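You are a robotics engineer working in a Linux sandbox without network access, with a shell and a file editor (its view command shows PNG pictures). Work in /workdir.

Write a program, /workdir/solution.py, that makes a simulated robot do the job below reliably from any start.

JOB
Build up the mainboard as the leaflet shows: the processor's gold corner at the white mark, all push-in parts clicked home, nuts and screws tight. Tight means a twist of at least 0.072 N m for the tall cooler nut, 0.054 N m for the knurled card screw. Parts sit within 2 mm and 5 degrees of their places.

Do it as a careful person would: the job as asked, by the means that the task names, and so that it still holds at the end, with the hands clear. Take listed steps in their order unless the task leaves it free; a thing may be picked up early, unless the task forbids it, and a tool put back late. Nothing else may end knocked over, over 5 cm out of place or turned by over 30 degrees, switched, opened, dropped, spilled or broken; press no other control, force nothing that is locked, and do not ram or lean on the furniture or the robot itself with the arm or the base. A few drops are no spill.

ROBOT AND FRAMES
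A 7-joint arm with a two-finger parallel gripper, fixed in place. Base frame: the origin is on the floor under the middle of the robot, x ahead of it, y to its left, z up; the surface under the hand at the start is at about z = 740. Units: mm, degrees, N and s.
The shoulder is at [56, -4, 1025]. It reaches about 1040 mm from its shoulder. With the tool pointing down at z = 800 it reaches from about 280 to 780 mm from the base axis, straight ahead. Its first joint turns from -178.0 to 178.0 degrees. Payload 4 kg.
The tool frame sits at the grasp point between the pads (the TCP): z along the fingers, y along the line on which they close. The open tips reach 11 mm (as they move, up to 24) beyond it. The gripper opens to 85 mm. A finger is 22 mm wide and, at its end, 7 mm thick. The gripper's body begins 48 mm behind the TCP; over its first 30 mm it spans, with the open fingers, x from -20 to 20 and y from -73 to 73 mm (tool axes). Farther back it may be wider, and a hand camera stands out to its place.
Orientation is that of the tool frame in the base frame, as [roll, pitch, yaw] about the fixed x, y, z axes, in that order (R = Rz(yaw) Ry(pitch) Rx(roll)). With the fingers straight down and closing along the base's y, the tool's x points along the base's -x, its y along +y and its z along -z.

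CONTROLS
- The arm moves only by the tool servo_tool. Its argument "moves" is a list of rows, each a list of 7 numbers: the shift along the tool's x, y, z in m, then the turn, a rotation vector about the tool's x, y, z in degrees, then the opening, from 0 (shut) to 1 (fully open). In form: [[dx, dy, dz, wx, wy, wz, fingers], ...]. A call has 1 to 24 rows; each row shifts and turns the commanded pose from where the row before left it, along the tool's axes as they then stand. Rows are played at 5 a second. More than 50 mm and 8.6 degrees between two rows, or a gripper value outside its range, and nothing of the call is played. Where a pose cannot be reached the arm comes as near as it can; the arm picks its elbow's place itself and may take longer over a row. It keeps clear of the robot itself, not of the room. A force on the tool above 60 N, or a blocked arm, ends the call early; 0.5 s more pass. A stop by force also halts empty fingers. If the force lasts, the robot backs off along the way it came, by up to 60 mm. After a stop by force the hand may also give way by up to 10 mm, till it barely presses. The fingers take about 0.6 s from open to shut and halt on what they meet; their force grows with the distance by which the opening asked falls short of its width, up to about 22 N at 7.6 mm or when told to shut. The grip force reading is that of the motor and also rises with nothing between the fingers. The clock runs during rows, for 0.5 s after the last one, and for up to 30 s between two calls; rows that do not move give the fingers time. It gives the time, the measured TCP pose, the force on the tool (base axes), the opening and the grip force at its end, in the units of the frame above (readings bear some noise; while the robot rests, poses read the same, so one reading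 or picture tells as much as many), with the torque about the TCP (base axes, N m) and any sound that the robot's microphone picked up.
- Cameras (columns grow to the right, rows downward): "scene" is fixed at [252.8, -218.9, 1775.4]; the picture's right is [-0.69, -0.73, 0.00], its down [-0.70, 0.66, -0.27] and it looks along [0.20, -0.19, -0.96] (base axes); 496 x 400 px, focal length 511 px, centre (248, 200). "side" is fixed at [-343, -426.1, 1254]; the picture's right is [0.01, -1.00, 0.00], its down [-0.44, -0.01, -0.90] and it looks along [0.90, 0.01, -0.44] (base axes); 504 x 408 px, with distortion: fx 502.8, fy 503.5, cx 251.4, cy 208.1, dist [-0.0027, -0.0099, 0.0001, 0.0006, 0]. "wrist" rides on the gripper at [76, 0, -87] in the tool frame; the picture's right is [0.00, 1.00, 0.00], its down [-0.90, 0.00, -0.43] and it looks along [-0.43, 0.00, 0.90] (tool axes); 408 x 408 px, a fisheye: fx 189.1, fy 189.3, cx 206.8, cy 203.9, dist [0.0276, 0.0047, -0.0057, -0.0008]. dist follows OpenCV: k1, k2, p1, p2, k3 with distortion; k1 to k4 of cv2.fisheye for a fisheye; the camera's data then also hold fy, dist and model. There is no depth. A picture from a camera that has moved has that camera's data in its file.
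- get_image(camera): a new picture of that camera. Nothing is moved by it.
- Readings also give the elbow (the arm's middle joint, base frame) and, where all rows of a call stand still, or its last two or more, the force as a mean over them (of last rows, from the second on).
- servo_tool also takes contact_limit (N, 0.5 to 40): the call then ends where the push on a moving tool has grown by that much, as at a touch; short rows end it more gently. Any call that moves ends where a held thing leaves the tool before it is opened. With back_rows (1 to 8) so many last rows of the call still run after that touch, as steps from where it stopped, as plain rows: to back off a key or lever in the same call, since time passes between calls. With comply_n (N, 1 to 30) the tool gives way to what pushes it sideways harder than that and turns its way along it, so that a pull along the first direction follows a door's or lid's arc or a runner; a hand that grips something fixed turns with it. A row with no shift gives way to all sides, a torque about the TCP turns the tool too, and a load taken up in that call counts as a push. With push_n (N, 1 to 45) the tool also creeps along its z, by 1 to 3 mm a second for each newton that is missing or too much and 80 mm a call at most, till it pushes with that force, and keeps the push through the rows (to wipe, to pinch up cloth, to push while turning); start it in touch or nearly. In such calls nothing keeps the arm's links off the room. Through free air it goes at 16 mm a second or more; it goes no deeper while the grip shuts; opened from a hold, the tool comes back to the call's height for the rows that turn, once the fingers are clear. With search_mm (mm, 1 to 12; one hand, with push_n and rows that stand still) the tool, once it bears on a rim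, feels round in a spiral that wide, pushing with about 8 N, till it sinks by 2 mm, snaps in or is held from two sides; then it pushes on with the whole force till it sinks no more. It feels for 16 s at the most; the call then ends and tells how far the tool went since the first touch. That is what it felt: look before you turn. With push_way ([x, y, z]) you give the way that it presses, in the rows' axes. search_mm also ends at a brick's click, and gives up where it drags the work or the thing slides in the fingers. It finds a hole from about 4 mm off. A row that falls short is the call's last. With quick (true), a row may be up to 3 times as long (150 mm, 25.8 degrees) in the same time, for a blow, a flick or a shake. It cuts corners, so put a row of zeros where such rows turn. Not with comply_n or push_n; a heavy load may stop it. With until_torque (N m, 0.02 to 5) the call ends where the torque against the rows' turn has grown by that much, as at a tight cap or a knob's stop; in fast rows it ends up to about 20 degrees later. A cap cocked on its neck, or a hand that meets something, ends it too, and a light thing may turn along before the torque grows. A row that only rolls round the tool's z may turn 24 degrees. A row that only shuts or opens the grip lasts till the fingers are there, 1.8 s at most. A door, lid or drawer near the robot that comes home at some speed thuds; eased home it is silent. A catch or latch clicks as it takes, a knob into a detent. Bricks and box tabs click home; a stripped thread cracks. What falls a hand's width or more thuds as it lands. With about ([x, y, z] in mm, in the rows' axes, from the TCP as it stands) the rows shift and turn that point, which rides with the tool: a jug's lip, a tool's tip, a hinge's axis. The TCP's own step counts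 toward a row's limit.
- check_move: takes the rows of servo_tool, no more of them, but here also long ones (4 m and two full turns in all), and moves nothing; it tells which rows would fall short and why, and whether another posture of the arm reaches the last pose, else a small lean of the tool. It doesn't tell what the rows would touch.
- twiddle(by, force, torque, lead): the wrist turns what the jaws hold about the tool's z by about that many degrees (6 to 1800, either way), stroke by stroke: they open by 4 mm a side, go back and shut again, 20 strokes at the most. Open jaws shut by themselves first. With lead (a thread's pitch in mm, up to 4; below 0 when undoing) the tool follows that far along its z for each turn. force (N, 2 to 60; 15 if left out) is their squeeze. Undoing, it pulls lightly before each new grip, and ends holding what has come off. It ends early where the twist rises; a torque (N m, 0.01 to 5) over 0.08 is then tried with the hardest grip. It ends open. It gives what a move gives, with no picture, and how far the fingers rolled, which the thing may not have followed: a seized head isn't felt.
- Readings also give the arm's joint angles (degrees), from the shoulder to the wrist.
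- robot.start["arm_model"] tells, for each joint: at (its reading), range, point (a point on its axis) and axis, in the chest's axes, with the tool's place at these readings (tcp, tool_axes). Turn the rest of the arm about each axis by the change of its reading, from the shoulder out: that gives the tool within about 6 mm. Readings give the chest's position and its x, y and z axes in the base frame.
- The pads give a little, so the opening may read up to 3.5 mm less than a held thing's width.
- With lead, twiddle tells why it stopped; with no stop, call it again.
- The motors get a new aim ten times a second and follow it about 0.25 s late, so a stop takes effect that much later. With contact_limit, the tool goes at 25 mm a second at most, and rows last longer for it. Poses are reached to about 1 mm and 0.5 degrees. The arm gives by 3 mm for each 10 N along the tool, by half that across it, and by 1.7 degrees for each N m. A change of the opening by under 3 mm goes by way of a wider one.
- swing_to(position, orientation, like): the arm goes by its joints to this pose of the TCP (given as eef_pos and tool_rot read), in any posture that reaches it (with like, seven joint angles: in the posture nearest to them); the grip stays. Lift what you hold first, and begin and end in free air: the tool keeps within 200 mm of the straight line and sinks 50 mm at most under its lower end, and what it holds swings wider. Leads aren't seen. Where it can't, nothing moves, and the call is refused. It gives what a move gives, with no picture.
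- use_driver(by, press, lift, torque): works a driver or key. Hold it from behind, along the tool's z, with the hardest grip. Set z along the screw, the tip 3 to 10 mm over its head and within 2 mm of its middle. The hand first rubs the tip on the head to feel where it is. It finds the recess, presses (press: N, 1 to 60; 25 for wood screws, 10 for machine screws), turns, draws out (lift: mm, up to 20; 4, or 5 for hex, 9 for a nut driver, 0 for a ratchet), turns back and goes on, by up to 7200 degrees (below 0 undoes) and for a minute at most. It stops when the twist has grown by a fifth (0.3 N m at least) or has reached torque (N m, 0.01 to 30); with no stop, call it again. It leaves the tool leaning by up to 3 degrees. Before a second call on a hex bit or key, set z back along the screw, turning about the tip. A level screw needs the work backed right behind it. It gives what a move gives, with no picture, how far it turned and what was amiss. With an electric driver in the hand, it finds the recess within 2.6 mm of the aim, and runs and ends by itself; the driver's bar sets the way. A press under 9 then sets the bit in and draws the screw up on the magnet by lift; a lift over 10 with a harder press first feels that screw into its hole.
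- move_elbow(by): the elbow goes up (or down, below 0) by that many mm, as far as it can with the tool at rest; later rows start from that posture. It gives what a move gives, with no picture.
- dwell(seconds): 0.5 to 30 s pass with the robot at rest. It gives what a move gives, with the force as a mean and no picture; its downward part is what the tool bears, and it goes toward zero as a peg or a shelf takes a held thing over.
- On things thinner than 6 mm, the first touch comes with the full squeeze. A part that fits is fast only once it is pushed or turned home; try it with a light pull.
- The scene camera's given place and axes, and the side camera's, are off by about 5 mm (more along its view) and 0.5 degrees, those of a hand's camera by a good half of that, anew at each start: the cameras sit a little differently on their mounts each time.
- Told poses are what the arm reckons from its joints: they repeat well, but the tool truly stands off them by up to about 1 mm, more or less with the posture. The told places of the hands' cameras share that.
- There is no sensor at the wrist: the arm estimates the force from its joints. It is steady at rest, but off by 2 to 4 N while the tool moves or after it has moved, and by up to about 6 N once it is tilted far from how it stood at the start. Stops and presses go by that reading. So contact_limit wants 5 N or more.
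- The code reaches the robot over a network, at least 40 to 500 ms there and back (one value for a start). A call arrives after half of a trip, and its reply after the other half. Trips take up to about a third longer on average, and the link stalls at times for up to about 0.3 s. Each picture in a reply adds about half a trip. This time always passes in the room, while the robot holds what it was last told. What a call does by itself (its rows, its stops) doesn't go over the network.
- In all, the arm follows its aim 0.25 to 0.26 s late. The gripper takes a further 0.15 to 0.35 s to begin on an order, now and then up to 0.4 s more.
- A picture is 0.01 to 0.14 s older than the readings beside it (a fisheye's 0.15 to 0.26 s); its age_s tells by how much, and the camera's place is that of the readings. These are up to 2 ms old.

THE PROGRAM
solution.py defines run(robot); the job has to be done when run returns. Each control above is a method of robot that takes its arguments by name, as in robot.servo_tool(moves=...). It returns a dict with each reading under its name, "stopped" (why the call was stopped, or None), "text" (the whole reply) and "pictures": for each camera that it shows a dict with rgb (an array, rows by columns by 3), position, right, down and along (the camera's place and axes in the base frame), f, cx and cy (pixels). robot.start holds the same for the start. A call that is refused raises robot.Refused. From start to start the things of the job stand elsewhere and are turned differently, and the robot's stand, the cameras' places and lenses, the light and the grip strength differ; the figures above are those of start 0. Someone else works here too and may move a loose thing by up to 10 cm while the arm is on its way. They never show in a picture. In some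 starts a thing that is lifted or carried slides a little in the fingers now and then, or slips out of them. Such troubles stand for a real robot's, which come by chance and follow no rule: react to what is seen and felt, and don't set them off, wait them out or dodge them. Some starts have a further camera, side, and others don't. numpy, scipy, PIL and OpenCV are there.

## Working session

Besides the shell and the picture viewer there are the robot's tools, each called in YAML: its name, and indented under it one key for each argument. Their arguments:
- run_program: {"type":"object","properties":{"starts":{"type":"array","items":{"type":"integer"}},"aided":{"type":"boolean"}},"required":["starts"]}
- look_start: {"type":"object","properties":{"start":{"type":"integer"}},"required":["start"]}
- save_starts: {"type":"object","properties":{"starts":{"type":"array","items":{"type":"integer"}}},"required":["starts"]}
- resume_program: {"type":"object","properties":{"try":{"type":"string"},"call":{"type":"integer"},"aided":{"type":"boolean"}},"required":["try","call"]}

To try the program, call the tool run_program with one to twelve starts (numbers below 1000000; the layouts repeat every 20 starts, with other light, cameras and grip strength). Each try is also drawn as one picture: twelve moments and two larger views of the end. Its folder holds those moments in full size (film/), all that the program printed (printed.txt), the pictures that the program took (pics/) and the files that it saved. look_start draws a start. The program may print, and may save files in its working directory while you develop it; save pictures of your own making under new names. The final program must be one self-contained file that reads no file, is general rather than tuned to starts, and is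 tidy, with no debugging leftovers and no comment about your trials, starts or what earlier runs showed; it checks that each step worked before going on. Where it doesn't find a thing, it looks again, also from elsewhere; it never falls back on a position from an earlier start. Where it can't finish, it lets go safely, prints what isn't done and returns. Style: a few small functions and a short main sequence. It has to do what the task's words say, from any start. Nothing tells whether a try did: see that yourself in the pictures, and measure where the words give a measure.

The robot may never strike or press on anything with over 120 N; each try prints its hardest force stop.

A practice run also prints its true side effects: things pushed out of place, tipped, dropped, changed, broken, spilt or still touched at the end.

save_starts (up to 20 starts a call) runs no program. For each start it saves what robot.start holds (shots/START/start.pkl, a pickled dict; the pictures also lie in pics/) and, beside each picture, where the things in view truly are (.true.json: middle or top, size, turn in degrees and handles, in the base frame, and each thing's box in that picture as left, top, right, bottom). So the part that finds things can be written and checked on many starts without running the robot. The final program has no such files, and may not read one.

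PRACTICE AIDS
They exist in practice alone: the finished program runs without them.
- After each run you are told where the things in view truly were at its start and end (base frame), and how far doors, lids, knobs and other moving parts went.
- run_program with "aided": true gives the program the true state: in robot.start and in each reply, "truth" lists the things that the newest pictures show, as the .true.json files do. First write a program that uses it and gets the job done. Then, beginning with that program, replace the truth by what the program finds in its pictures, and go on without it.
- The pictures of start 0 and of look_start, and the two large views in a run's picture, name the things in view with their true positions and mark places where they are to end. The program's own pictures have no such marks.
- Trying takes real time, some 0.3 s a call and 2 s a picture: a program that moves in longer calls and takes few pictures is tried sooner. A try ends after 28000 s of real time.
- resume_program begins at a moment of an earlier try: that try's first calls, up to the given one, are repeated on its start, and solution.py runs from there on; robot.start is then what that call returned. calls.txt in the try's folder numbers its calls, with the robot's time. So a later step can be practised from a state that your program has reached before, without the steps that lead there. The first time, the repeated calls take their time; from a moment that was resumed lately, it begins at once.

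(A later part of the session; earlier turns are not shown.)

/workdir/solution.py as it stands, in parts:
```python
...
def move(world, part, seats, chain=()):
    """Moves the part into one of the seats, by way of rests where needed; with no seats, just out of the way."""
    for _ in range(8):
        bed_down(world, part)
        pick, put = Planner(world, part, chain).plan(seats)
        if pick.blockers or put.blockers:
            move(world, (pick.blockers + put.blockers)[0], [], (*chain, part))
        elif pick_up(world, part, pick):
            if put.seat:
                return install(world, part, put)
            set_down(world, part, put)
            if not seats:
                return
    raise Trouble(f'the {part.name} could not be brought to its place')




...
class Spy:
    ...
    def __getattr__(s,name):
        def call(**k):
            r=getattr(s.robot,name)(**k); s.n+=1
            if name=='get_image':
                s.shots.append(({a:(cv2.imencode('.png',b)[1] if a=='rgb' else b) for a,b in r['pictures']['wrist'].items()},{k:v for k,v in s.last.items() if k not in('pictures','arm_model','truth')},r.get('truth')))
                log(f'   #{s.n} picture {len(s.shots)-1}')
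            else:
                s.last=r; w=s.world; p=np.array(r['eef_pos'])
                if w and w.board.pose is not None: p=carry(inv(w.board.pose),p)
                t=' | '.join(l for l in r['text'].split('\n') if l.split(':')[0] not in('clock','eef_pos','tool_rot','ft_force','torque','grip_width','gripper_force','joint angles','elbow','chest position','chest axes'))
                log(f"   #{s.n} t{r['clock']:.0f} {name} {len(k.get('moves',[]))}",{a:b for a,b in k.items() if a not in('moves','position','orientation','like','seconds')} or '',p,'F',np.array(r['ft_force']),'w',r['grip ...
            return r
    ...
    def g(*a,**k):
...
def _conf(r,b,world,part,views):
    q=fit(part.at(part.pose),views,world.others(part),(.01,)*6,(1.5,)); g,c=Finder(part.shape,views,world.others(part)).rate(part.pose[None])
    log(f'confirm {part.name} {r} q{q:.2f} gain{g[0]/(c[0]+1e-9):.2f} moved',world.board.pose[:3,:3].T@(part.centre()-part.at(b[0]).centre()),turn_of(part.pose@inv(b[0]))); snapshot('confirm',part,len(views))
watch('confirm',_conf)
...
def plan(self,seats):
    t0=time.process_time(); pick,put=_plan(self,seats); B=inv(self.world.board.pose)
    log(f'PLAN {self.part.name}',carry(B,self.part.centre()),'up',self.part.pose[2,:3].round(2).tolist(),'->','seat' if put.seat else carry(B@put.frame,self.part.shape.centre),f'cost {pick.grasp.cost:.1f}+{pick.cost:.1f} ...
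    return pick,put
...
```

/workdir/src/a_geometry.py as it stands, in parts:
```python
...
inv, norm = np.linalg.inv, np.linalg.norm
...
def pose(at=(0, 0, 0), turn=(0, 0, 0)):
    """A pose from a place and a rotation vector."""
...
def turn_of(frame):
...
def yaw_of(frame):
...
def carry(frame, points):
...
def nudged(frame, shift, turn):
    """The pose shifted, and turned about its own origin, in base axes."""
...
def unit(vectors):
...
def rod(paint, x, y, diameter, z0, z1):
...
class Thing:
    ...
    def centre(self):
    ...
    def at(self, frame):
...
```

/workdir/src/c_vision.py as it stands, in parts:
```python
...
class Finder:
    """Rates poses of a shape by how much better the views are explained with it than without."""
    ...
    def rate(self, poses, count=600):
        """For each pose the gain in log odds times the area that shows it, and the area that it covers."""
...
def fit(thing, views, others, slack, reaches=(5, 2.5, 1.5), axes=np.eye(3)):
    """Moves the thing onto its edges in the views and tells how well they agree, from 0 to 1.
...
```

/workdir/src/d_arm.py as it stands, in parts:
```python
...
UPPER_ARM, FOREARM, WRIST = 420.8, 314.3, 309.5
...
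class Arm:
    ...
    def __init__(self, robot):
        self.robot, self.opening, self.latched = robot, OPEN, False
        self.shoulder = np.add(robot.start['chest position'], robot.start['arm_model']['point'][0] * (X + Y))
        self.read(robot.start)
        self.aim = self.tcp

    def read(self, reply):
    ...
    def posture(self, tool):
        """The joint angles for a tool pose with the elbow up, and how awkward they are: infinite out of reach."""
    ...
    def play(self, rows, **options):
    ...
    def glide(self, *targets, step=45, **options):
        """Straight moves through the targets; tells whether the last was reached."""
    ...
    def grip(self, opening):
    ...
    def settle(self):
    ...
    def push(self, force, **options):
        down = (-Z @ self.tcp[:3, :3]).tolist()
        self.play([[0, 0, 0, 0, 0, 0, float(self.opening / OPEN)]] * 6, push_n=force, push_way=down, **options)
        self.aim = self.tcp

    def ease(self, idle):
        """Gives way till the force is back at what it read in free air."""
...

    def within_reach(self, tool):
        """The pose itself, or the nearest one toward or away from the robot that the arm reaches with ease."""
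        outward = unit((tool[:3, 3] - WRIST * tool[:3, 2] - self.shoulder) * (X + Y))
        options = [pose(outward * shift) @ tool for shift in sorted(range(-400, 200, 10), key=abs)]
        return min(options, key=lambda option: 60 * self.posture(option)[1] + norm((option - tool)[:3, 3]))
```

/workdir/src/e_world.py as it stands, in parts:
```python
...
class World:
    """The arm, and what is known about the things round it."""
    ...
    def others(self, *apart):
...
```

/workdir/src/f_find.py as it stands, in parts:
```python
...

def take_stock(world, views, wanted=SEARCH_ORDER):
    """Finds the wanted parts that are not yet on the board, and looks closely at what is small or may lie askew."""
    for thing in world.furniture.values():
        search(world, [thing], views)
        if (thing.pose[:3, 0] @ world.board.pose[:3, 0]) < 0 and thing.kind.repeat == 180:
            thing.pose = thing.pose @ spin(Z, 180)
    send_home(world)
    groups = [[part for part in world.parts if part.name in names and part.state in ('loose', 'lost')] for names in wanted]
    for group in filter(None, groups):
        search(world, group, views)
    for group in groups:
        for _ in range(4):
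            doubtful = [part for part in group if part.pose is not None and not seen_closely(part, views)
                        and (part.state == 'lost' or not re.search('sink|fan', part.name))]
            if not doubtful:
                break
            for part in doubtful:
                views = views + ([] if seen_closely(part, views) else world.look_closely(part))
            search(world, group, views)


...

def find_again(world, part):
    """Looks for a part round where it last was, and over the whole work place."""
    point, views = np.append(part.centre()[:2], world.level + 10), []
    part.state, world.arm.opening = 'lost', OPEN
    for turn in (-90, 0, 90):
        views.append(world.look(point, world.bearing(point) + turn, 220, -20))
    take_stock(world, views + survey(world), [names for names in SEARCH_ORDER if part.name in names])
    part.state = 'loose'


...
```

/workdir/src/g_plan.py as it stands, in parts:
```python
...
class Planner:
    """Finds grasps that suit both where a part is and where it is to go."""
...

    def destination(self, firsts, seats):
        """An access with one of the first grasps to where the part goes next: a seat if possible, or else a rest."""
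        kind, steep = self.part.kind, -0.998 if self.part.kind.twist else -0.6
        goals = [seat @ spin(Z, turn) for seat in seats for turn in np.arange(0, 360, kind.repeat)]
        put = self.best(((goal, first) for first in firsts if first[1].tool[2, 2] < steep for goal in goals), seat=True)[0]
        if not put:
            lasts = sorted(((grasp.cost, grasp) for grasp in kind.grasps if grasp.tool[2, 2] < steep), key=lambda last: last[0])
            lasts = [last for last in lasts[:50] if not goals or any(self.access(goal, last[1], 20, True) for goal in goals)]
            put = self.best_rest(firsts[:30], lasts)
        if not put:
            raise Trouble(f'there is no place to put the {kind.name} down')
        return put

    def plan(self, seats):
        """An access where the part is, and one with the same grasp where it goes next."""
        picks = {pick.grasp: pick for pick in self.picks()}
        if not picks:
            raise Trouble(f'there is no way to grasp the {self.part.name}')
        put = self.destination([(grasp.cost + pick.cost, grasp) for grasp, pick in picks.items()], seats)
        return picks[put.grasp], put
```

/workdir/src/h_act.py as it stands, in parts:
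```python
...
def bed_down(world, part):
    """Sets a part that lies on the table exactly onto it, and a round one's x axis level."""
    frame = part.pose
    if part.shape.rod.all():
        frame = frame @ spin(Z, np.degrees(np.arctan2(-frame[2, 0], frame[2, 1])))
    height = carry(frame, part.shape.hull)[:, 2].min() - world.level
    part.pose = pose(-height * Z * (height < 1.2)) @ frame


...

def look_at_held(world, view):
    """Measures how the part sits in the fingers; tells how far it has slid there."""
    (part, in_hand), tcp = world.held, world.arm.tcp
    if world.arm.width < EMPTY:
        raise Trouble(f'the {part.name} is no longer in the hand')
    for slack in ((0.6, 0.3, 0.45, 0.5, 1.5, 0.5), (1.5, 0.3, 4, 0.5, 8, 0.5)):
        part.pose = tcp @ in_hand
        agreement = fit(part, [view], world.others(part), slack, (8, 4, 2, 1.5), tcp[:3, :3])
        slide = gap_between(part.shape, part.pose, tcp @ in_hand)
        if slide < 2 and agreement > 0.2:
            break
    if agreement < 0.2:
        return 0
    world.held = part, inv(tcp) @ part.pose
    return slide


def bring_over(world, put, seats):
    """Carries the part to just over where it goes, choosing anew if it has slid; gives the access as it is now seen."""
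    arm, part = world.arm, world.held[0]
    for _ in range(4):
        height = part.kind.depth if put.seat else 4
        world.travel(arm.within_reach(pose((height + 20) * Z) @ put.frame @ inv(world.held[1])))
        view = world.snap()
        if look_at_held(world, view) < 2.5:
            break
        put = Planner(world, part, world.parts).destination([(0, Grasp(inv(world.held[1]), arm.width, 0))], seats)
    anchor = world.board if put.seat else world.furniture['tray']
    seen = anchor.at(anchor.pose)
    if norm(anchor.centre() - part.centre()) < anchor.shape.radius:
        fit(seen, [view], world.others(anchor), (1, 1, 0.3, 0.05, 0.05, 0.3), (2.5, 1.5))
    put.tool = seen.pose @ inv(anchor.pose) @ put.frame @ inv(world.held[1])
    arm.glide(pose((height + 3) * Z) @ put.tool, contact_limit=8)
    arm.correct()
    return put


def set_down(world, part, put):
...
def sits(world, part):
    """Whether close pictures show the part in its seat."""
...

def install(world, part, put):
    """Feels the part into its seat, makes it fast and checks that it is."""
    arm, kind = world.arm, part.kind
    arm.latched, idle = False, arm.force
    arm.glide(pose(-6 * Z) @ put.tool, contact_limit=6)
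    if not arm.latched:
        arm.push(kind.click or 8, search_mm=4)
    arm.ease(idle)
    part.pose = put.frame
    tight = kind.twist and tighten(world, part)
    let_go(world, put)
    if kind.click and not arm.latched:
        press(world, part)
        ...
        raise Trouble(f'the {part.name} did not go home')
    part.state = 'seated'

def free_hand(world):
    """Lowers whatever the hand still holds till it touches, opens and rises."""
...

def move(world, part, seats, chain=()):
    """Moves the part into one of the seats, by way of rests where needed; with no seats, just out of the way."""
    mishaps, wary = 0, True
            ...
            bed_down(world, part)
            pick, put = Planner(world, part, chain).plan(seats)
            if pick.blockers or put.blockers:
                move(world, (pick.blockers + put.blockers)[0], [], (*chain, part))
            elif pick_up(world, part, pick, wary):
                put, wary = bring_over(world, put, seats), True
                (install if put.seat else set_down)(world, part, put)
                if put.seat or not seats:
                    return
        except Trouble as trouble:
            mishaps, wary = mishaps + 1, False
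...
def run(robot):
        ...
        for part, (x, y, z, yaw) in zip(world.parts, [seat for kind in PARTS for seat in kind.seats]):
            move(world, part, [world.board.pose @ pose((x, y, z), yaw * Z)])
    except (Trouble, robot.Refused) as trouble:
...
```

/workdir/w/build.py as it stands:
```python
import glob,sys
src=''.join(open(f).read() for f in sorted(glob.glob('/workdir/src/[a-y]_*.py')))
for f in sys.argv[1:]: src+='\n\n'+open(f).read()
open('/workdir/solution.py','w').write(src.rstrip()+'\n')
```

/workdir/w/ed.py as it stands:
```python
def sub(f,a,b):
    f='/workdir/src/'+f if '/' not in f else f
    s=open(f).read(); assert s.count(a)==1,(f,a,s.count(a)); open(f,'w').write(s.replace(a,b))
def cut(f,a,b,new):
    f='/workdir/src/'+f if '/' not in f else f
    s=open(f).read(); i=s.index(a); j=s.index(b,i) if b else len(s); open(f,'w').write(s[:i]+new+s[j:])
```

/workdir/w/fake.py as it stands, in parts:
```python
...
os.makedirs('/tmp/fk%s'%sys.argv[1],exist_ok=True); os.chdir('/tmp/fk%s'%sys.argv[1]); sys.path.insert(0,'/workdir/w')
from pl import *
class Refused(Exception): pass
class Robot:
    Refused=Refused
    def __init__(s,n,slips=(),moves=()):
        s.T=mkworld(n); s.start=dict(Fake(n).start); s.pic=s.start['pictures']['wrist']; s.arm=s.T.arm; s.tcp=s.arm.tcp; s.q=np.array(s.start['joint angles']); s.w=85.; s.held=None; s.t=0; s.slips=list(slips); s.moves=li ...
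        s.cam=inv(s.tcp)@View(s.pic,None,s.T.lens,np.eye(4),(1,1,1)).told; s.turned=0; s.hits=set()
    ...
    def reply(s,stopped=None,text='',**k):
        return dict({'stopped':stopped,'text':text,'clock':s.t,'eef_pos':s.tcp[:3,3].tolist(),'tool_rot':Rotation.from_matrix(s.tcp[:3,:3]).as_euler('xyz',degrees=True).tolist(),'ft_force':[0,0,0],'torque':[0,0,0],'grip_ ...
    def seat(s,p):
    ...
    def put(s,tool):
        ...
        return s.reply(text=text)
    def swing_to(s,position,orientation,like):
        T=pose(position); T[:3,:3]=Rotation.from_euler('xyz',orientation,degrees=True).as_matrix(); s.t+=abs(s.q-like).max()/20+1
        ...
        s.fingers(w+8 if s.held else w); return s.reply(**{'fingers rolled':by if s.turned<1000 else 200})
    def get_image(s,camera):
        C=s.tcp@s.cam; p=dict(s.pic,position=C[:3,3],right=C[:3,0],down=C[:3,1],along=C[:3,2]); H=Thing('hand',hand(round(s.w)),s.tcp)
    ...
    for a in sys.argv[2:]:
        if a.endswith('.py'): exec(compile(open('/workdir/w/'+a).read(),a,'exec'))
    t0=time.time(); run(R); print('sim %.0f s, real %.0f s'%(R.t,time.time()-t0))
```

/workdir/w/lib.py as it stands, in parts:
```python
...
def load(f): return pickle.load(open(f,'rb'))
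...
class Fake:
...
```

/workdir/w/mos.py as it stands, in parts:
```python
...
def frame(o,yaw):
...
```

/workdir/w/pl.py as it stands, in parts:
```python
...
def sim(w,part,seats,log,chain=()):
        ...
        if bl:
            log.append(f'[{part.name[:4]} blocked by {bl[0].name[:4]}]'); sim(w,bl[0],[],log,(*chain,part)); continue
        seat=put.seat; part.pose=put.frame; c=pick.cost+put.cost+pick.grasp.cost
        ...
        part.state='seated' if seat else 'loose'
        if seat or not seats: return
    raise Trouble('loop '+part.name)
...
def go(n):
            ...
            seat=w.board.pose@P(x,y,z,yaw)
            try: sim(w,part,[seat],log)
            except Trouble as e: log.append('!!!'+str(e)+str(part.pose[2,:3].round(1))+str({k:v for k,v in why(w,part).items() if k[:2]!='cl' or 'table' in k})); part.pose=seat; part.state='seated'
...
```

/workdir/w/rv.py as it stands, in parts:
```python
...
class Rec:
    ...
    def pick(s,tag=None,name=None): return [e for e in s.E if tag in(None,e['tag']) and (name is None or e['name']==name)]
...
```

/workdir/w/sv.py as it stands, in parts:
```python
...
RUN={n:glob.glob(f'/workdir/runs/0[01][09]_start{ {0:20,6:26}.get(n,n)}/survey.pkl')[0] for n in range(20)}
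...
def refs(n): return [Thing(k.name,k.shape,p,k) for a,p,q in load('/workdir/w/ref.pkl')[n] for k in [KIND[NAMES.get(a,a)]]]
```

```bash
cd /workdir/w; cat > dev_spy.py <<'EOF'
import pickle,time,traceback
LOG=open('log.txt','w'); EVENTS=[]
np.set_printoptions(precision=1,suppress=True,linewidth=200)
def log(*a): print(*a,file=LOG,flush=True)
class Spy:
    def __init__(s,robot): s.robot=robot; s.start=robot.start; s.Refused=robot.Refused; s.last=robot.start; s.shots=[]; s.n=0; s.world=None
    def __getattr__(s,name):
        def call(**k):
            r=getattr(s.robot,name)(**k); s.n+=1
            if name=='get_image':
                s.shots.append(({a:(cv2.imencode('.png',b)[1] if a=='rgb' else b) for a,b in r['pictures']['wrist'].items()},{k:v for k,v in s.last.items() if k not in('pictures','arm_model','truth')},r.get('truth')))
                log(f'   #{s.n} picture {len(s.shots)-1}')
            else:
                s.last=r; w=s.world; p=np.array(r['eef_pos'])
                if w and w.board.pose is not None: p=carry(inv(w.board.pose),p)
                t=' | '.join(l for l in r['text'].split('\n') if l.split(':')[0] not in('clock','eef_pos','tool_rot','ft_force','torque','grip_width','gripper_force','joint angles','elbow','chest position','chest axes','mean force',"joints allow a turn about the tool's z of",'truth'))
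                t=t.replace("the force on the tool changed by as much as was asked; the commanded pose now lies on the row's line, as far along as the tool got",'contact')
                log(f"   #{s.n} t{r['clock']:.0f} {name} {len(k.get('moves',[]))}",{a:b for a,b in k.items() if a not in('moves','position','orientation','like','seconds','push_way')} or '',p,'F',np.array(r['ft_force']),'Tz',r['torque'][2],'w',r['grip_width'],'j3 %.0f'%r['joint angles'][2],t[:500])
            return r
        return call
SPY=None
def snapshot(tag,part,n=1,**k):
    w=SPY.world; EVENTS.append(dict(tag=tag,name=part.name,pose=part.pose,shots=list(range(len(SPY.shots)-n,len(SPY.shots))),things=[(t.name,t.pose,t.state) for t in w.things],**k))
def wrap(name):
    def deco(g):
        f=globals()[name]; globals()[name]=lambda *a,**k:g(f,*a,**k)
    return deco
def onboard(v): return SPY.world.board.pose[:3,:3].T@v
@wrap('confirm')
def _(f,world,part,views):
    b=part.pose; r=f(world,part,views)
    t=part.at(part.pose); q=fit(t,views,world.others(part),(.01,)*6,(1.5,)); g,c=Finder(part.shape,views,world.others(part)).rate(part.pose[None])
    log(f'confirm {part.name} {r} q{q:.2f} gain{g[0]/(c[0]+1e-9):.2f} moved',onboard(part.centre()-part.at(b).centre()),turn_of(part.pose@inv(b))); snapshot('confirm',part,len(views),before=b,ok=r); return r
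@wrap('look_at_held')
def _(f,world,view):
    part,before=world.held
    try: r=f(world,view)
    finally: snapshot('held',part,before=before)
    log(f'held {part.name} slide {r:.1f}',carry(world.held[1],part.shape.centre)-carry(before,part.shape.centre),turn_of(world.held[1]@inv(before))); return r
@wrap('sits')
def _(f,world,part):
    r=f(world,part); log('sits',part.name,r); snapshot('sits',part,2); return r
@wrap('take_stock')
def _(f,world,views,*a):
    f(world,views,*a); snapshot('stock',world.board,len(SPY.shots)); log('stock; cpu %.0f'%time.process_time())
@wrap('find_again')
def _(f,world,part):
    log('TROUBLE',part.name); n=len(SPY.shots); f(world,part); snapshot('again',part,len(SPY.shots)-n); log('found',part.name,carry(inv(world.board.pose),part.centre()),part.pose[2,:3].round(2).tolist())
@wrap('install')
def _(f,world,part,put):
    log('INSTALL',part.name,'seat tool at',carry(inv(world.board.pose),put.tool[:3,3]),'z',onboard(put.tool[:3,2]).round(2).tolist()); f(world,part,put); log('DONE',part.name,'t%.0f'%SPY.last['clock'])
_plan=Planner.plan
def plan(self,seats):
    t0=time.process_time(); pick,put=_plan(self,seats); B=inv(self.world.board.pose)
    log(f'PLAN {self.part.name}',carry(B,self.part.centre()),'up',self.part.pose[2,:3].round(2).tolist(),'->','seat' if put.seat else carry(B@put.frame,self.part.shape.centre),f'cost {pick.grasp.cost:.1f}+{pick.cost:.1f}+{put.cost:.1f} w{pick.grasp.width:.1f} z',(B@pick.tool)[:3,2].round(2).tolist(),'out',len(pick.out),[b.name for b in pick.blockers+put.blockers],f'cpu {time.process_time()-t0:.0f}')
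    return pick,put
Planner.plan=plan
_world=World.__init__
def _init(self,robot): _world(self,robot); robot.world=self
World.__init__=_init
def dump():
    w=SPY.world
    pickle.dump(dict(shots=SPY.shots,events=EVENTS,mount=w.mount,gain=w.gain,table=(w.table.shape.low,w.table.shape.high) if w.table.shape else None,things=[(t.name,t.pose,t.state) for t in w.things],start={k:v for k,v in SPY.start.items()}),open('rec.pkl','wb'))
@wrap('run')
def _(f,robot):
    global SPY
    SPY=Spy(robot)
    try: f(SPY)
    except Exception: print(traceback.format_exc()[-600:])
    log('cpu',time.process_time()); dump()
EOF
cat > dev_x2.py <<'EOF'
@wrap('move')
def _(f,world,part,seats,chain=()):
    if chain: return f(world,part,seats,chain)
    first=int(abs(SPY.start['joint angles'][6])*10+abs(SPY.start['joint angles'][0])*10)%3==0
    names=('processor','processor sink','nut','fan','beeper') if first else ('coin cell','network card','graphics card','screw')
    if part.name not in names: return
    try: f(world,part,seats)
    except Trouble as e: print('GAVE UP',e); log('GAVE UP',e); free_hand(world)
@wrap('tighten')
def _(f,world,part):
    arm=world.arm
    if part.name=='screw':
        log('own turn'); arm.play([[0,0,0,0,0,12,0]]*5,push_n=5); arm.aim=arm.tcp; arm.settle(); a=arm.aim
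        log('pull'); arm.glide(pose(2.5*Z)@a); arm.settle(); arm.glide(a)
    r=f(world,part); log('tightened',r,{k:v for k,v in arm.reply.items() if k not in('text','truth','pictures')})
    log('torque test'); arm.grip(0); arm.settle(); log(arm.reply['torque'])
    arm.play([[0,0,0,0,0,2,0]]*15,until_torque=1.5*part.kind.twist); log(arm.reply['torque']); arm.settle(); log(arm.reply['torque']); return r
@wrap('install')
def _(f,world,part,put):
    f(world,part,put)
    if part.kind.click or part.kind.twist: sits(world,part)
EOF
export OMP_NUM_THREADS=1 OPENBLAS_NUM_THREADS=1; sed -i "s/print(f'   !! t{s.t:.0f} {t.name} in {O.owner\[g.argmin()\].name} by {-g.min():.1f}')/print(f'   !! t{s.t:.0f} {t.name} in {O.owner[g.argmin()].name}{g.argmin()-list(O.owner).index(O.owner[g.argmin()])} by {-g.min():.1f} tcp',carry(inv(s.T.board.pose),s.tcp[:3,3]))/" fake.py
(timeout 550 python3 fake.py 0 dev_spy.py > /tmp/f0.txt 2>&1 &) ; timeout 550 python3 fake.py 3 dev_spy.py dev_x2.py > /tmp/f1.txt 2>&1; sleep 45; grep -n "graphics" /tmp/f0.txt; cat /tmp/f1.txt; grep -A14 "PLAN graph" /tmp/fk0/log.txt | cut -c1-200; python3 -c "
from lib import *
for n in range(20):
    j=Fake(n).start['joint angles']; print(n,int(abs(j[6])*10+abs(j[0])*10)%3==0,end='; ')"
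```

```text
   t152 processor released at [ 0.2  0.6 -0. ] tilt 1.1 yaw 0.0
   t184 beeper released at [ 0.1  0.  -0.5] tilt 0.5 yaw -8.7
   t208 coin cell released at [ 0.6 -0.  -0.5] tilt 0.1 yaw -6.2
   t232 regulator sink released at [-0.1  0.  -0.5] tilt 0.7 yaw 0.1
   t258 chipset sink released at [-0.1 -0.4 -0.5] tilt 1.0 yaw -0.1
   !! t268 memory card in rack1 by 4.0 tcp [258.5  86.5  48.6]
   t279 memory card released at [ 0.3  0.2 -0.4] tilt 0.1 yaw -0.0
   t310 memory card released at [ 0.6  0.1 -0.4] tilt 0.6 yaw -0.3
   t342 memory card released at [ 0.1  0.2 -0.3] tilt 0.3 yaw 0.3
   t381 processor sink released at [ 0.2  0.2 -0. ] tilt 0.3 yaw -0.1
   t469 nut released at [ 0.3  0.3 -0.5] tilt 0.7 yaw 2.3
   t608 nut released at [ 0.5  0.3 -0.1] tilt 0.6 yaw -10.9
   t687 fan released at [-0.1  0.1 -0.3] tilt 0.0 yaw 0.0
   !! t696 network card in stand0 by 1.0 tcp [-123.3   11.8   41.5]
   t705 network card put down -0.3 over the table [ 0.  1. -0.]
   t741 graphics card put down -0.1 over the table [ 0. -1.  0.]
   t781 network card released at [-0.1 -1.8 -0.3] tilt 0.7 yaw 0.6
   t826 graphics card released at [ 0.1 -0.1 -0.4] tilt 0.2 yaw -0.0
   !! t846 screw in tray0 by 7.5 tcp [253.9 -55.3  42.9]
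   t916 screw released at [-0.1 -0.  -0.2] tilt 0.2 yaw 10.6
   t1054 screw released at [-0.1  0.  -0.2] tilt 0.4 yaw 7.0
sim 1116 s, real 65 s
PLAN graphics card [-214.1  132.1   44.9] up [0.01, -0.0, 1.0] -> seat cost 1.2+2.5+0.3 w12.8 z [0.22, 0.12, -0.97] out 0 [] cpu 0
   #407 t780 servo_tool 6  [-185.   122.8  132.7] F [0 0 0] Tz 0 w 24.799999999999997 j3 0 
   #408 t781 dwell 0  [-185.   122.8  132.7] F [0 0 0] Tz 0 w 24.799999999999997 j3 0 
   #409 picture 57
   #410 t782 servo_tool 1  [-192.8  141.4  102.4] F [0 0 0] Tz 0 w 24.799999999999997 j3 0 
   #411 t783 dwell 0  [-192.8  141.4  102.4] F [0 0 0] Tz 0 w 24.799999999999997 j3 0 
   #412 t784 servo_tool 1 {'contact_limit': 9} [-188.4  143.8   83. ] F [0 0 0] Tz 0 w 24.799999999999997 j3 0 
   #413 t784 dwell 0  [-188.4  143.8   83. ] F [0 0 0] Tz 0 w 24.799999999999997 j3 0 
   #414 t786 servo_tool 3  [-188.4  143.8   83. ] F [0 0 0] Tz 0 w 12.876067749202521 j3 0 
   #415 t787 servo_tool 1 {'contact_limit': 20} [-188.4  143.8  103. ] F [0 0 0] Tz 0 w 12.876067749202521 j3 0 
   #416 t791 servo_tool 20  [-53.4  34.3 117. ] F [0 0 0] Tz 0 w 12.876067749202521 j3 0 
   #417 t792 dwell 0  [-53.4  34.3 117. ] F [0 0 0] Tz 0 w 12.876067749202521 j3 0 
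   #418 picture 58
   #419 t793 servo_tool 1 {'contact_limit': 8} [-53.4  34.8 100.1] F [0 0 0] Tz 0 w 12.876067749202521 j3 0 
   #420 t794 dwell 0  [-53.4  34.8 100.1] F [0 0 0] Tz 0 w 12.876067749202521 j3 0 
0 True; 1 True; 2 True; 3 False; 4 False; 5 False; 6 True; 7 False; 8 False; 9 False; 10 False; 11 False; 12 False; 13 False; 14 False; 15 False; 16 True; 17 False; 18 True; 19 False; 
```

```bash
cd /workdir/w; export OMP_NUM_THREADS=1 OPENBLAS_NUM_THREADS=1; grep -n "graphics" /tmp/f0.txt; python3 - <<'EOF'
from ed import *
sub('/workdir/w/fake.py',"""exec(compile(open('/workdir/w/'+a).read(),a,'exec'))
    t0=time.time(); run(R);""","""exec(compile(open('/workdir/w/'+a).read(),a,'exec'),lib.__dict__)
    t0=time.time(); lib.run(R);""")
sub('/workdir/w/fake.py',"from pl import *\n","from pl import *\nimport lib\n")
EOF
(timeout 550 python3 fake.py 2 dev_spy.py dev_x2.py > /tmp/f0.txt 2>&1 &) ; timeout 550 python3 fake.py 3 dev_spy.py dev_x2.py > /tmp/f1.txt 2>&1; sleep 5; cat /tmp/f0.txt /tmp/f1.txt; grep -v "^   #" /tmp/fk3/log.txt | cut -c1-200 | head -20
```

```text
   t119 processor released at [ 0.5  0.  -0.2] tilt 1.4 yaw 0.1
   t162 screw put down 0.3 over the table [ 0.  0. -1.]
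   !! t186 network card in board67 by 4.7 tcp [ -36.6 -143.1   42. ]
   t199 network card put down 0.1 over the table [0. 1. 0.]
   !! t225 hand in board67 by 3.0 tcp [ -47.7 -104.    39.1]
   !! t225 screw in board67 by 8.4 tcp [ -47.7 -104.    39.1]
   t229 screw put down 6.6 over the table [-0.  0. -1.]
   t272 coin cell released at [-0.4  0.  -0.3] tilt 0.8 yaw -6.8
   t291 regulator sink released at [-0.4  0.1 -0.3] tilt 0.8 yaw 0.2
   t311 chipset sink released at [-0.1 -0.7 -0.2] tilt 1.8 yaw 89.5
   !! t321 memory card in rack4 by 4.0 tcp [238.1 102.2  48.4]
   t332 memory card released at [ 0.6 -0.1 -0.1] tilt 0.7 yaw -0.1
   t363 memory card released at [-0.1 -0.2 -0.5] tilt 0.2 yaw 0.0
   t395 memory card released at [ 0.   0.3 -0.1] tilt 1.4 yaw 0.0
   t426 processor sink released at [ 0.1  0.  -0.1] tilt 0.2 yaw -0.0
   t517 nut released at [-0.2  0.1 -0.5] tilt 0.8 yaw -10.5
   t655 nut released at [-0.2  0.  -0.4] tilt 1.0 yaw 7.7
   t735 fan released at [ 0.3  0.1 -0.1] tilt 0.1 yaw 0.1
   t767 network card released at [-0.5 -1.6 -0.1] tilt 0.6 yaw 0.3
   !! t788 graphics card in board5 by 3.5 tcp [-181.8  127.2  140. ]
   t799 graphics card released at [-0.1  0.7 -0. ] tilt 0.3 yaw 0.1
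   t894 screw released at [-0.1  0.3 -0.4] tilt 0.3 yaw -3.0
the screw is not where it was; looking again
there is no way to grasp the screw; looking again
there is no way to grasp the screw; looking again
there is no way to grasp the screw; looking again
Stopped: there is no way to grasp the screw. Not done: screw
sim 1266 s, real 123 s
   t155 coin cell released at [ 0.5 -0.  -0.4] tilt 0.2 yaw -6.0
   !! t176 network card in stand0 by 1.0 tcp [-123.4   11.7   41.5]
   t186 network card put down -0.2 over the table [ 0.  1. -0.]
   !! out of reach 734.312603910393
   !! out of reach 734.0375191101402
   t223 graphics card put down -0.2 over the table [ 0. -1. -0.]
   t263 network card released at [-0.1 -1.6 -0.5] tilt 0.5 yaw 0.5
   t314 graphics card released at [-0.1 -0.1 -0.1] tilt 0.1 yaw -0.1
   !! t343 screw in tray0 by 7.5 tcp [253.9 -55.3  42.9]
y", line 66, in play
    self.read(self.robot.servo_tool(moves=rows[first:first + 24], **options))
              ~~~~~~~~~~~~~~~~~~~~~^^^^^^^^^^^^^^^^^^^^^^^^^^^^^^^^^^^^^^^^^
  File "dev_spy.py", line 9, in call
    t,R=p['tcp']; T=pose(t); T[:3,:3]=R
              ^^^^^^^^^^^^^^^^^^^^^^^^^
  File "/workdir/w/fake.py", line 68, in servo_tool
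    assert norm(r[:3])<=.05 and norm(r[3:6])<=8.6 and 0<=r[6]<=1 and all(type(a) in(int,float) for a in r),r
           ^^^^^^^^^^^^^^^^^^^^^^^^^^^^^^^^^^^^^^^^^^^^^^^^^^^^^^^^^^^^^^^^^^^^^^^^^^^^^^^^^^^^^^^^^^^^^^^
AssertionError: [0, 0, 0, 0, 0, 12, 0]

sim 356 s, real 40 s
stock; cpu 29
PLAN coin cell [226.8 -13.6  21.8] up [0.0, 0.01, 1.0] -> seat cost 0.0+0.5+2.3 w20.0 z [0.0, -0.01, -1.0] out 0 [] cpu 0
confirm coin cell True q0.48 gain0.90 moved [-0.1  0.   0. ] [  1.1  -1.  171.1]
held coin cell slide 0.1 [-0.1 -0.  -0. ] [-0.  -0.3 -0. ]
INSTALL coin cell seat tool at [ -98.1 -104.    38.9] z [0.01, 0.0, -1.0]
DONE coin cell t156
sits coin cell True
PLAN network card [-142.5   16.9   17.9] up [0.07, 1.0, -0.01] -> [ 420.2 -204.     8.2] cost 1.0+0.7+0.3 w16.1 z [0.07, -0.01, -1.0] out 0 [] cpu 2
confirm network card True q0.61 gain3.76 moved [ 0.1 -0.1  0.5] [ 0.  -0.5  0.2]
held network card slide 0.7 [-0.1 -0.2  0.3] [-0.3  0.8 -0.1]
confirm network card True q0.60 gain3.61 moved [ 0.  -0.2 -0.3] [ 0.4 -0.7 -0.2]
PLAN network card [ 420.2 -204.2    8.7] up [0.01, 1.0, -0.0] -> seat cost 0.0+0.6+12.3 w1.6 z [0.0, 1.0, 0.0] out 0 ['graphics card'] cpu 0
PLAN graphics card [-62.1 174.1  13.4] up [0.04, -0.98, 0.19] -> [-281.3 -203.     7.7] cost 4.8+0.7+2.7 w64.5 z [0.35, -0.07, -0.93] out 6 [] cpu 1
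confirm graphics card True q0.61 gain5.72 moved [0.  0.3 0.8] [ 0.7  0.3 -0. ]
held graphics card slide 0.5 [-0.3  0.1  0.1] [-0.1  0.2 -0.2]
confirm graphics card True q0.59 gain4.04 moved [ 0.  -0.   0.1] [-0.3 -0.2 -0.2]
PLAN network card [ 420.2 -204.2    8.7] up [0.01, 1.0, -0.0] -> seat cost 0.0+0.6+0.3 w1.6 z [0.0, 1.0, 0.0] out 0 [] cpu 0
confirm network card True q0.64 gain3.38 moved [ 0.3 -0.7 -0.3] [-0.2  0.3 -0.5]
held network card slide 0.7 [ 0.3 -0.2 -0.4] [0.2 0.  0.3]
INSTALL network card seat tool at [-108.5   70.7   87.8] z [0.0, 0.0, -1.0]
```

```bash
cd /workdir/w; export OMP_NUM_THREADS=1 OPENBLAS_NUM_THREADS=1; python3 - <<'EOF'
from ed import *
cut('d_arm.py','    def within_reach(',None,'''    def within_reach(self, tool):
        """The pose itself, or else one leant outward or shifted toward or away from the robot that the arm reaches with ease."""
        outward = unit((tool[:3, 3] - WRIST * tool[:3, 2] - self.shoulder) * (X + Y))
        best, least = tool, 60 * self.posture(tool)[1]
        for shift, lean in itertools.product(sorted(range(-400, 200, 10), key=abs), (0, 2, 4, 7)):
            if abs(shift) + lean < least:
                option = nudged(tool, outward * shift, np.cross(outward, Z) * lean)
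                cost = 60 * self.posture(option)[1] + abs(shift) + lean
                if cost < least:
                    best, least = option, cost
        return best


''')
sub('h_act.py',"if part.shape.rod.all():\n        frame","if part.shape.rod.all() and abs(frame[2, 2]) < 0.9:\n        frame")
sub('h_act.py',"and a round one's x axis level","and a lying rod's x axis level")
s=open('/workdir/src/h_act.py').read()
s=s.replace("bring_over(world, put, seats)","bring_over(world, put, seat)").replace("0))], seats)","0))], seat)").replace("def move(world, part, seats, chain=())","def move(world, part, seat, chain=())").replace("into one of the seats, by way of rests where needed; with no seats,","into its seat, by way of rests where needed; with no seat,")
s=s.replace(".plan(seats)",".plan(seat)").replace("[0], [], (*chain","[0], None, (*chain").replace("[world.board.pose @ pose((x, y, z), yaw * Z)]","world.board.pose @ pose((x, y, z), yaw * Z)")
s=s.replace('''                (install if put.seat else set_down)(world, part, put)
                if put.seat or not seats:
                    return
''','''                if put.seat:
                    return install(world, part, put, seat)
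                set_down(world, part, put)
                if seat is None:
                    return
''').replace("def install(world, part, put):","def install(world, part, put, seat):").replace("    part.pose = put.frame\n","    part.pose = seat\n")
open('/workdir/src/h_act.py','w').write(s)
s=open('/workdir/src/g_plan.py').read()
s=s.replace("firsts, seats):","firsts, seat):").replace("for seat in seats for turn in np.arange(0, 360, kind.repeat)]","for turn in np.arange(0, 360, kind.repeat) if seat is not None]").replace("def plan(self, seats)","def plan(self, seat)").replace("picks.items()], seats)","picks.items()], seat)").replace("goes next: a seat if","goes next: the seat if")
open('/workdir/src/g_plan.py','w').write(s)
sub('/workdir/w/fake.py',"norm(r[3:6])<=8.6 and","(norm(r[3:6])<=8.6 or norm(r[:5])==0 and abs(r[5])<=24) and")
sub('/workdir/w/dev_spy.py',"def _(f,world,part,put):","def _(f,world,part,put,seat):"); sub('/workdir/w/dev_spy.py',"f(world,part,put); log('DONE'","f(world,part,put,seat); log('DONE'")
sub('/workdir/w/dev_x2.py',"def _(f,world,part,put):\n    f(world,part,put)","def _(f,world,part,put,seat):\n    f(world,part,put,seat)")
s=open('/workdir/w/pl.py').read().replace("sim(w,bl[0],[],log","sim(w,bl[0],None,log").replace("if seat or not seats: return","if seat or seats is None: return").replace("sim(w,part,[seat],log)","sim(w,part,seat,log)"); open('/workdir/w/pl.py','w').write(s)
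from lib import *
print(load('/workdir/runs/011_start24/rec.pkl')['start']['joint angles'],Fake(4).start['joint angles'],load('/workdir/runs/011_start25/rec.pkl')['start']['joint angles'],Fake(5).start['joint angles'])
print([(n,Fake(n).start['joint angles'][0],Fake(n).start['joint angles'][3]) for n in range(20)])
EOF
```

```text
[-24.6, 30.5, 21.9, 72.2, -11.0, 79.3, -134.1] [-121.0, 12.7, 0.5, 84.5, 0.0, 83.0, -58.6] [-51.1, 15.9, 1.2, 88.3, -0.4, 75.8, -127.6] [5.5, 28.4, 42.0, 77.8, -18.8, 80.8, -144.0]
[(0, -43.4, 89.8), (1, -59.0, 82.9), (2, -89.3, 85.3), (3, -30.1, 90.9), (4, -121.0, 84.5), (5, 5.5, 77.8), (6, -137.7, 92.3), (7, 15.7, 88.4), (8, 1.8, 77.1), (9, -0.1, 88.2), (10, -20.6, 78.2), (11, -16.7, 78.2), (12, -60.9, 81.3), (13, -140.0, 86.8), (14, -16.3, 79.2), (15, -91.0, 81.4), (16, -37.1, 77.3), (17, -73.0, 78.5), (18, -66.2, 84.6), (19, -85.9, 90.2)]
```

```bash
cd /workdir/w; export OMP_NUM_THREADS=1 OPENBLAS_NUM_THREADS=1; python3 - <<'EOF'
from sv import *
cal=load('cal20.pkl')
for n in range(20):
    B=inv(cal[n][1]); print(n,cal[n][1][:2,3].round(),round(yaw_of(cal[n][1])),[carry(B,t.centre())[:2].round().tolist() for t in refs(n) if t.name=='nut'],RUN[n].split('/')[-2])
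for r in (24,25):
    d=load(f'/workdir/runs/011_start{r}/rec.pkl'); T=d['things'][0][1]; print(r,T[:2,3].round(),round(yaw_of(T)))
EOF
grep -h "PLAN nut" ../runs/011_start2*/log.txt | cut -c1-50; cat ref.py | head -20; ls ../shots
```

```text
0 [ 464. -392.] -135 [[169.0, -143.0], [231.0, -170.0]] 010_start20
1 [ 357. -428.] -135 [[156.0, -183.0], [228.0, -194.0]] 009_start1
2 [ 321. -392.] -135 [[85.0, -169.0], [167.0, -172.0]] 009_start2
3 [ 286. -428.] -135 [[170.0, -154.0], [294.0, -193.0]] 009_start3
4 [ 322. -463.] -135 [[225.0, -153.0], [171.0, -160.0]] 009_start4
5 [ 357. -358.] -135 [[76.0, -179.0], [121.0, -188.0]] 009_start5
6 [ 428. -428.] -135 [[76.0, -161.0], [181.0, -198.0]] 010_start26
7 [ 428. -428.] -135 [[170.0, -133.0], [245.0, -113.0]] 009_start7
8 [ 358. -427.] -135 [[201.0, -186.0], [141.0, -147.0]] 009_start8
9 [ 287. -428.] -135 [[165.0, -152.0], [279.0, -192.0]] 009_start9
10 [ 393. -322.] -135 [[171.0, -92.0], [175.0, -176.0]] 009_start10
11 [ 357. -357.] -135 [[200.0, -113.0], [178.0, -182.0]] 010_start11
12 [ 357. -428.] -135 [[105.0, -128.0], [303.0, -177.0]] 010_start12
13 [ 463. -322.] -135 [[104.0, -184.0], [229.0, -200.0]] 010_start13
14 [ 357. -427.] -135 [[174.0, -174.0], [281.0, -112.0]] 010_start14
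15 [ 357. -498.] -135 [[167.0, -192.0], [276.0, -138.0]] 010_start15
16 [ 357. -427.] -135 [[116.0, -162.0], [235.0, -177.0]] 010_start16
17 [ 428. -428.] -135 [[205.0, -186.0], [164.0, -175.0]] 010_start17
18 [ 323. -392.] -135 [[132.0, -167.0], [297.0, -192.0]] 010_start18
19 [ 463. -320.] -135 [[108.0, -176.0], [284.0, -126.0]] 010_start19
24 [ 322. -464.] -135
25 [ 357. -357.] -135
PLAN nut [ 171.3 -160.4   19. ] up [0.0, 0.0, 1.0]
PLAN nut [ 226.3 -153.6   18.9] up [0.0, 0.0, 1.0]
PLAN nut [ 120.9 -187.7   19. ] up [0.0, 0.0, 1.0]
from f1 import *
SH=SHAPES
def go(n):
    w,V=calsv(n); w.level=w.board.pose[2,3]; F=load('found.pkl')[n]; out=[]
    for name,p,*_ in F:
        if name in('tray','stand','rack'): out.append(Thing(name,SH[name],p))
    for x in truth_things(n):
        name=x['name']; sh=SH[name]
        if any(o.name==name and norm(o.centre()-x['centre'])<3 for o in out): continue
        R=spin(Z,x['yaw'])@spin(X,x['tilt'] if x['tilt']>20 and sh.radius<30 else 0)
        t=Thing(name,sh,pose(x['centre'])@R@pose(-sh.centre)); t.tilt=x['tilt']; out.append(t)
    w.things+=out
    cards=[t for t in out if t.name in('graphics card','network card')]
    keep={t:t.pose for t in cards}
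    for t in cards: t.pose=None
    for t in out:
        if t in cards or getattr(t,'tilt',0)>20:
            c=carry(keep.get(t,t.pose),t.shape.centre); Fi=Finder(t.shape,V,w.others(t))
            g=np.tile(np.eye(4),(6000,1,1)); g[:,:3,:3]=Rotation.random(6000).as_matrix(); g[:,:3,3]=c-g[:,:3,:3]@t.shape.centre
            g=g[abs(np.degrees(np.arccos(g[:,2,2]))-t.tilt)<8]
0
1
10
11
12
13
14
15
16
17
18
19
2
3
4
5
6
7
8
9
```

```bash
cd /workdir/w; export OMP_NUM_THREADS=1 OPENBLAS_NUM_THREADS=1; python3 - <<'EOF'
from sv import *
tab=[[round(v) for name in('tray','stand') for v in next(t for t in refs(n) if t.name==name).pose[:2,3]] for n in range(20)]
open('dev_layout.py','w').write(f"def layout(w): return int(norm(np.array({tab})-np.r_[w.furniture['tray'].pose[:2,3],w.furniture['stand'].pose[:2,3]],axis=1).argmin())\n")
from ed import *
cut('/workdir/w/dev_x2.py',"    first=","    if part.name not","""    names=('processor','processor sink','nut','fan','beeper','memory card') if layout(world) in(2,5,17,7,13) else ('coin cell','network card','graphics card','screw')
""")
s=open('/workdir/w/dev_x2.py').read().replace("if chain: return","if chain or seats is None: return"); open('/workdir/w/dev_x2.py','w').write(s)
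EOF
(timeout 550 python3 fake.py 2 dev_spy.py dev_layout.py dev_x2.py > /tmp/f0.txt 2>&1 &) ; timeout 550 python3 fake.py 0 dev_spy.py dev_layout.py dev_x2.py > /tmp/f1.txt 2>&1; sleep 5; cat /tmp/f0.txt /tmp/f1.txt; cd ..; python3 w/build.py w/dev_spy.py w/dev_layout.py w/dev_x2.py; python3 -c "import ast;ast.parse(open('/workdir/solution.py').read())"
```

```text
   t109 graphics card put down -0.1 over the table [ 0. -1. -0.]
   t140 processor released at [ 0.5  0.3 -0.4] tilt 1.4 yaw -0.3
   !! t161 screw in board2 by 1.2 tcp [135.2  26.4  37.8]
   t169 screw put down -1.2 over the table [ 0.1 -0.1  1. ]
   !! t199 screw in table0 by 2.1 tcp [214.4  28.5  25.9]
   t200 screw put down 0.4 over the table [ 0.6 -0.8 -0.2]
   !! t227 hand in board67 by 3.3 tcp [ -47.  -103.7   38.7]
   t230 screw put down 6.2 over the table [ 0.6 -0.8 -0.2]
   !! t267 memory card in rack1 by 4.0 tcp [242.5 106.4  48.7]
   t278 memory card released at [ 0.6  0.  -0.4] tilt 1.0 yaw -0.1
   t322 memory card released at [ 0.6  0.  -0.4] tilt 0.4 yaw -0.2
   t366 memory card released at [ 0.4 -0.4 -0.2] tilt 1.0 yaw 0.1
   t409 processor sink released at [ 0.2  0.1 -0.4] tilt 0.1 yaw -0.1
   t497 nut released at [ 0.2  0.1 -0.2] tilt 0.6 yaw -5.9
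   t563 nut released at [ 0.   0.1 -0. ] tilt 0.1 yaw 9.1
   t652 nut released at [ 0.5  0.1 -0.2] tilt 0.5 yaw -2.9
   t717 nut released at [ 0.2  0.4 -0. ] tilt 0.3 yaw -10.4
   t749 fan released at [ 0.2  0.1 -0.2] tilt 0.1 yaw -0.0
sim 761 s, real 73 s
   t116 coin cell released at [-0.5 -0.  -0.4] tilt 0.8 yaw 0.2
   !! t137 network card in board67 by 4.7 tcp [ -36.6 -143.1   42. ]
   t149 network card put down 0.1 over the table [0. 1. 0.]
   t185 network card released at [-0.3 -1.2 -0.5] tilt 0.4 yaw 0.2
   t234 graphics card released at [ 0.3  0.4 -0. ] tilt 0.3 yaw 0.0
   t340 screw released at [ 0.  -0.2 -0. ] tilt 0.1 yaw 2.9
   t405 screw released at [-0. -0. -0.] tilt 0.0 yaw -4.6
the screw is not where it was; looking again
   t537 beeper put down 3.0 over the table [0. 0. 1.]
   t567 beeper put down 3.2 over the table [0. 0. 1.]
   t600 beeper put down 4.9 over the table [ 0.8 -0.6 -0. ]
   !! t620 beeper in table0 by 2.4 tcp [205.1  30.7  28.8]
   t638 beeper put down 8.1 over the table [ 0.  0. -1.]
   !! t681 beeper in graphics card5 by 4.7 tcp [-54.6 138.1 108.8]
   t747 beeper put down 80.2 over the table [ 0.  0. -1.]
   t813 beeper put down 80.2 over the table [ 0.  0. -1.]
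   !! out of reach 734.9852057089108
sim 835 s, real 123 s
```

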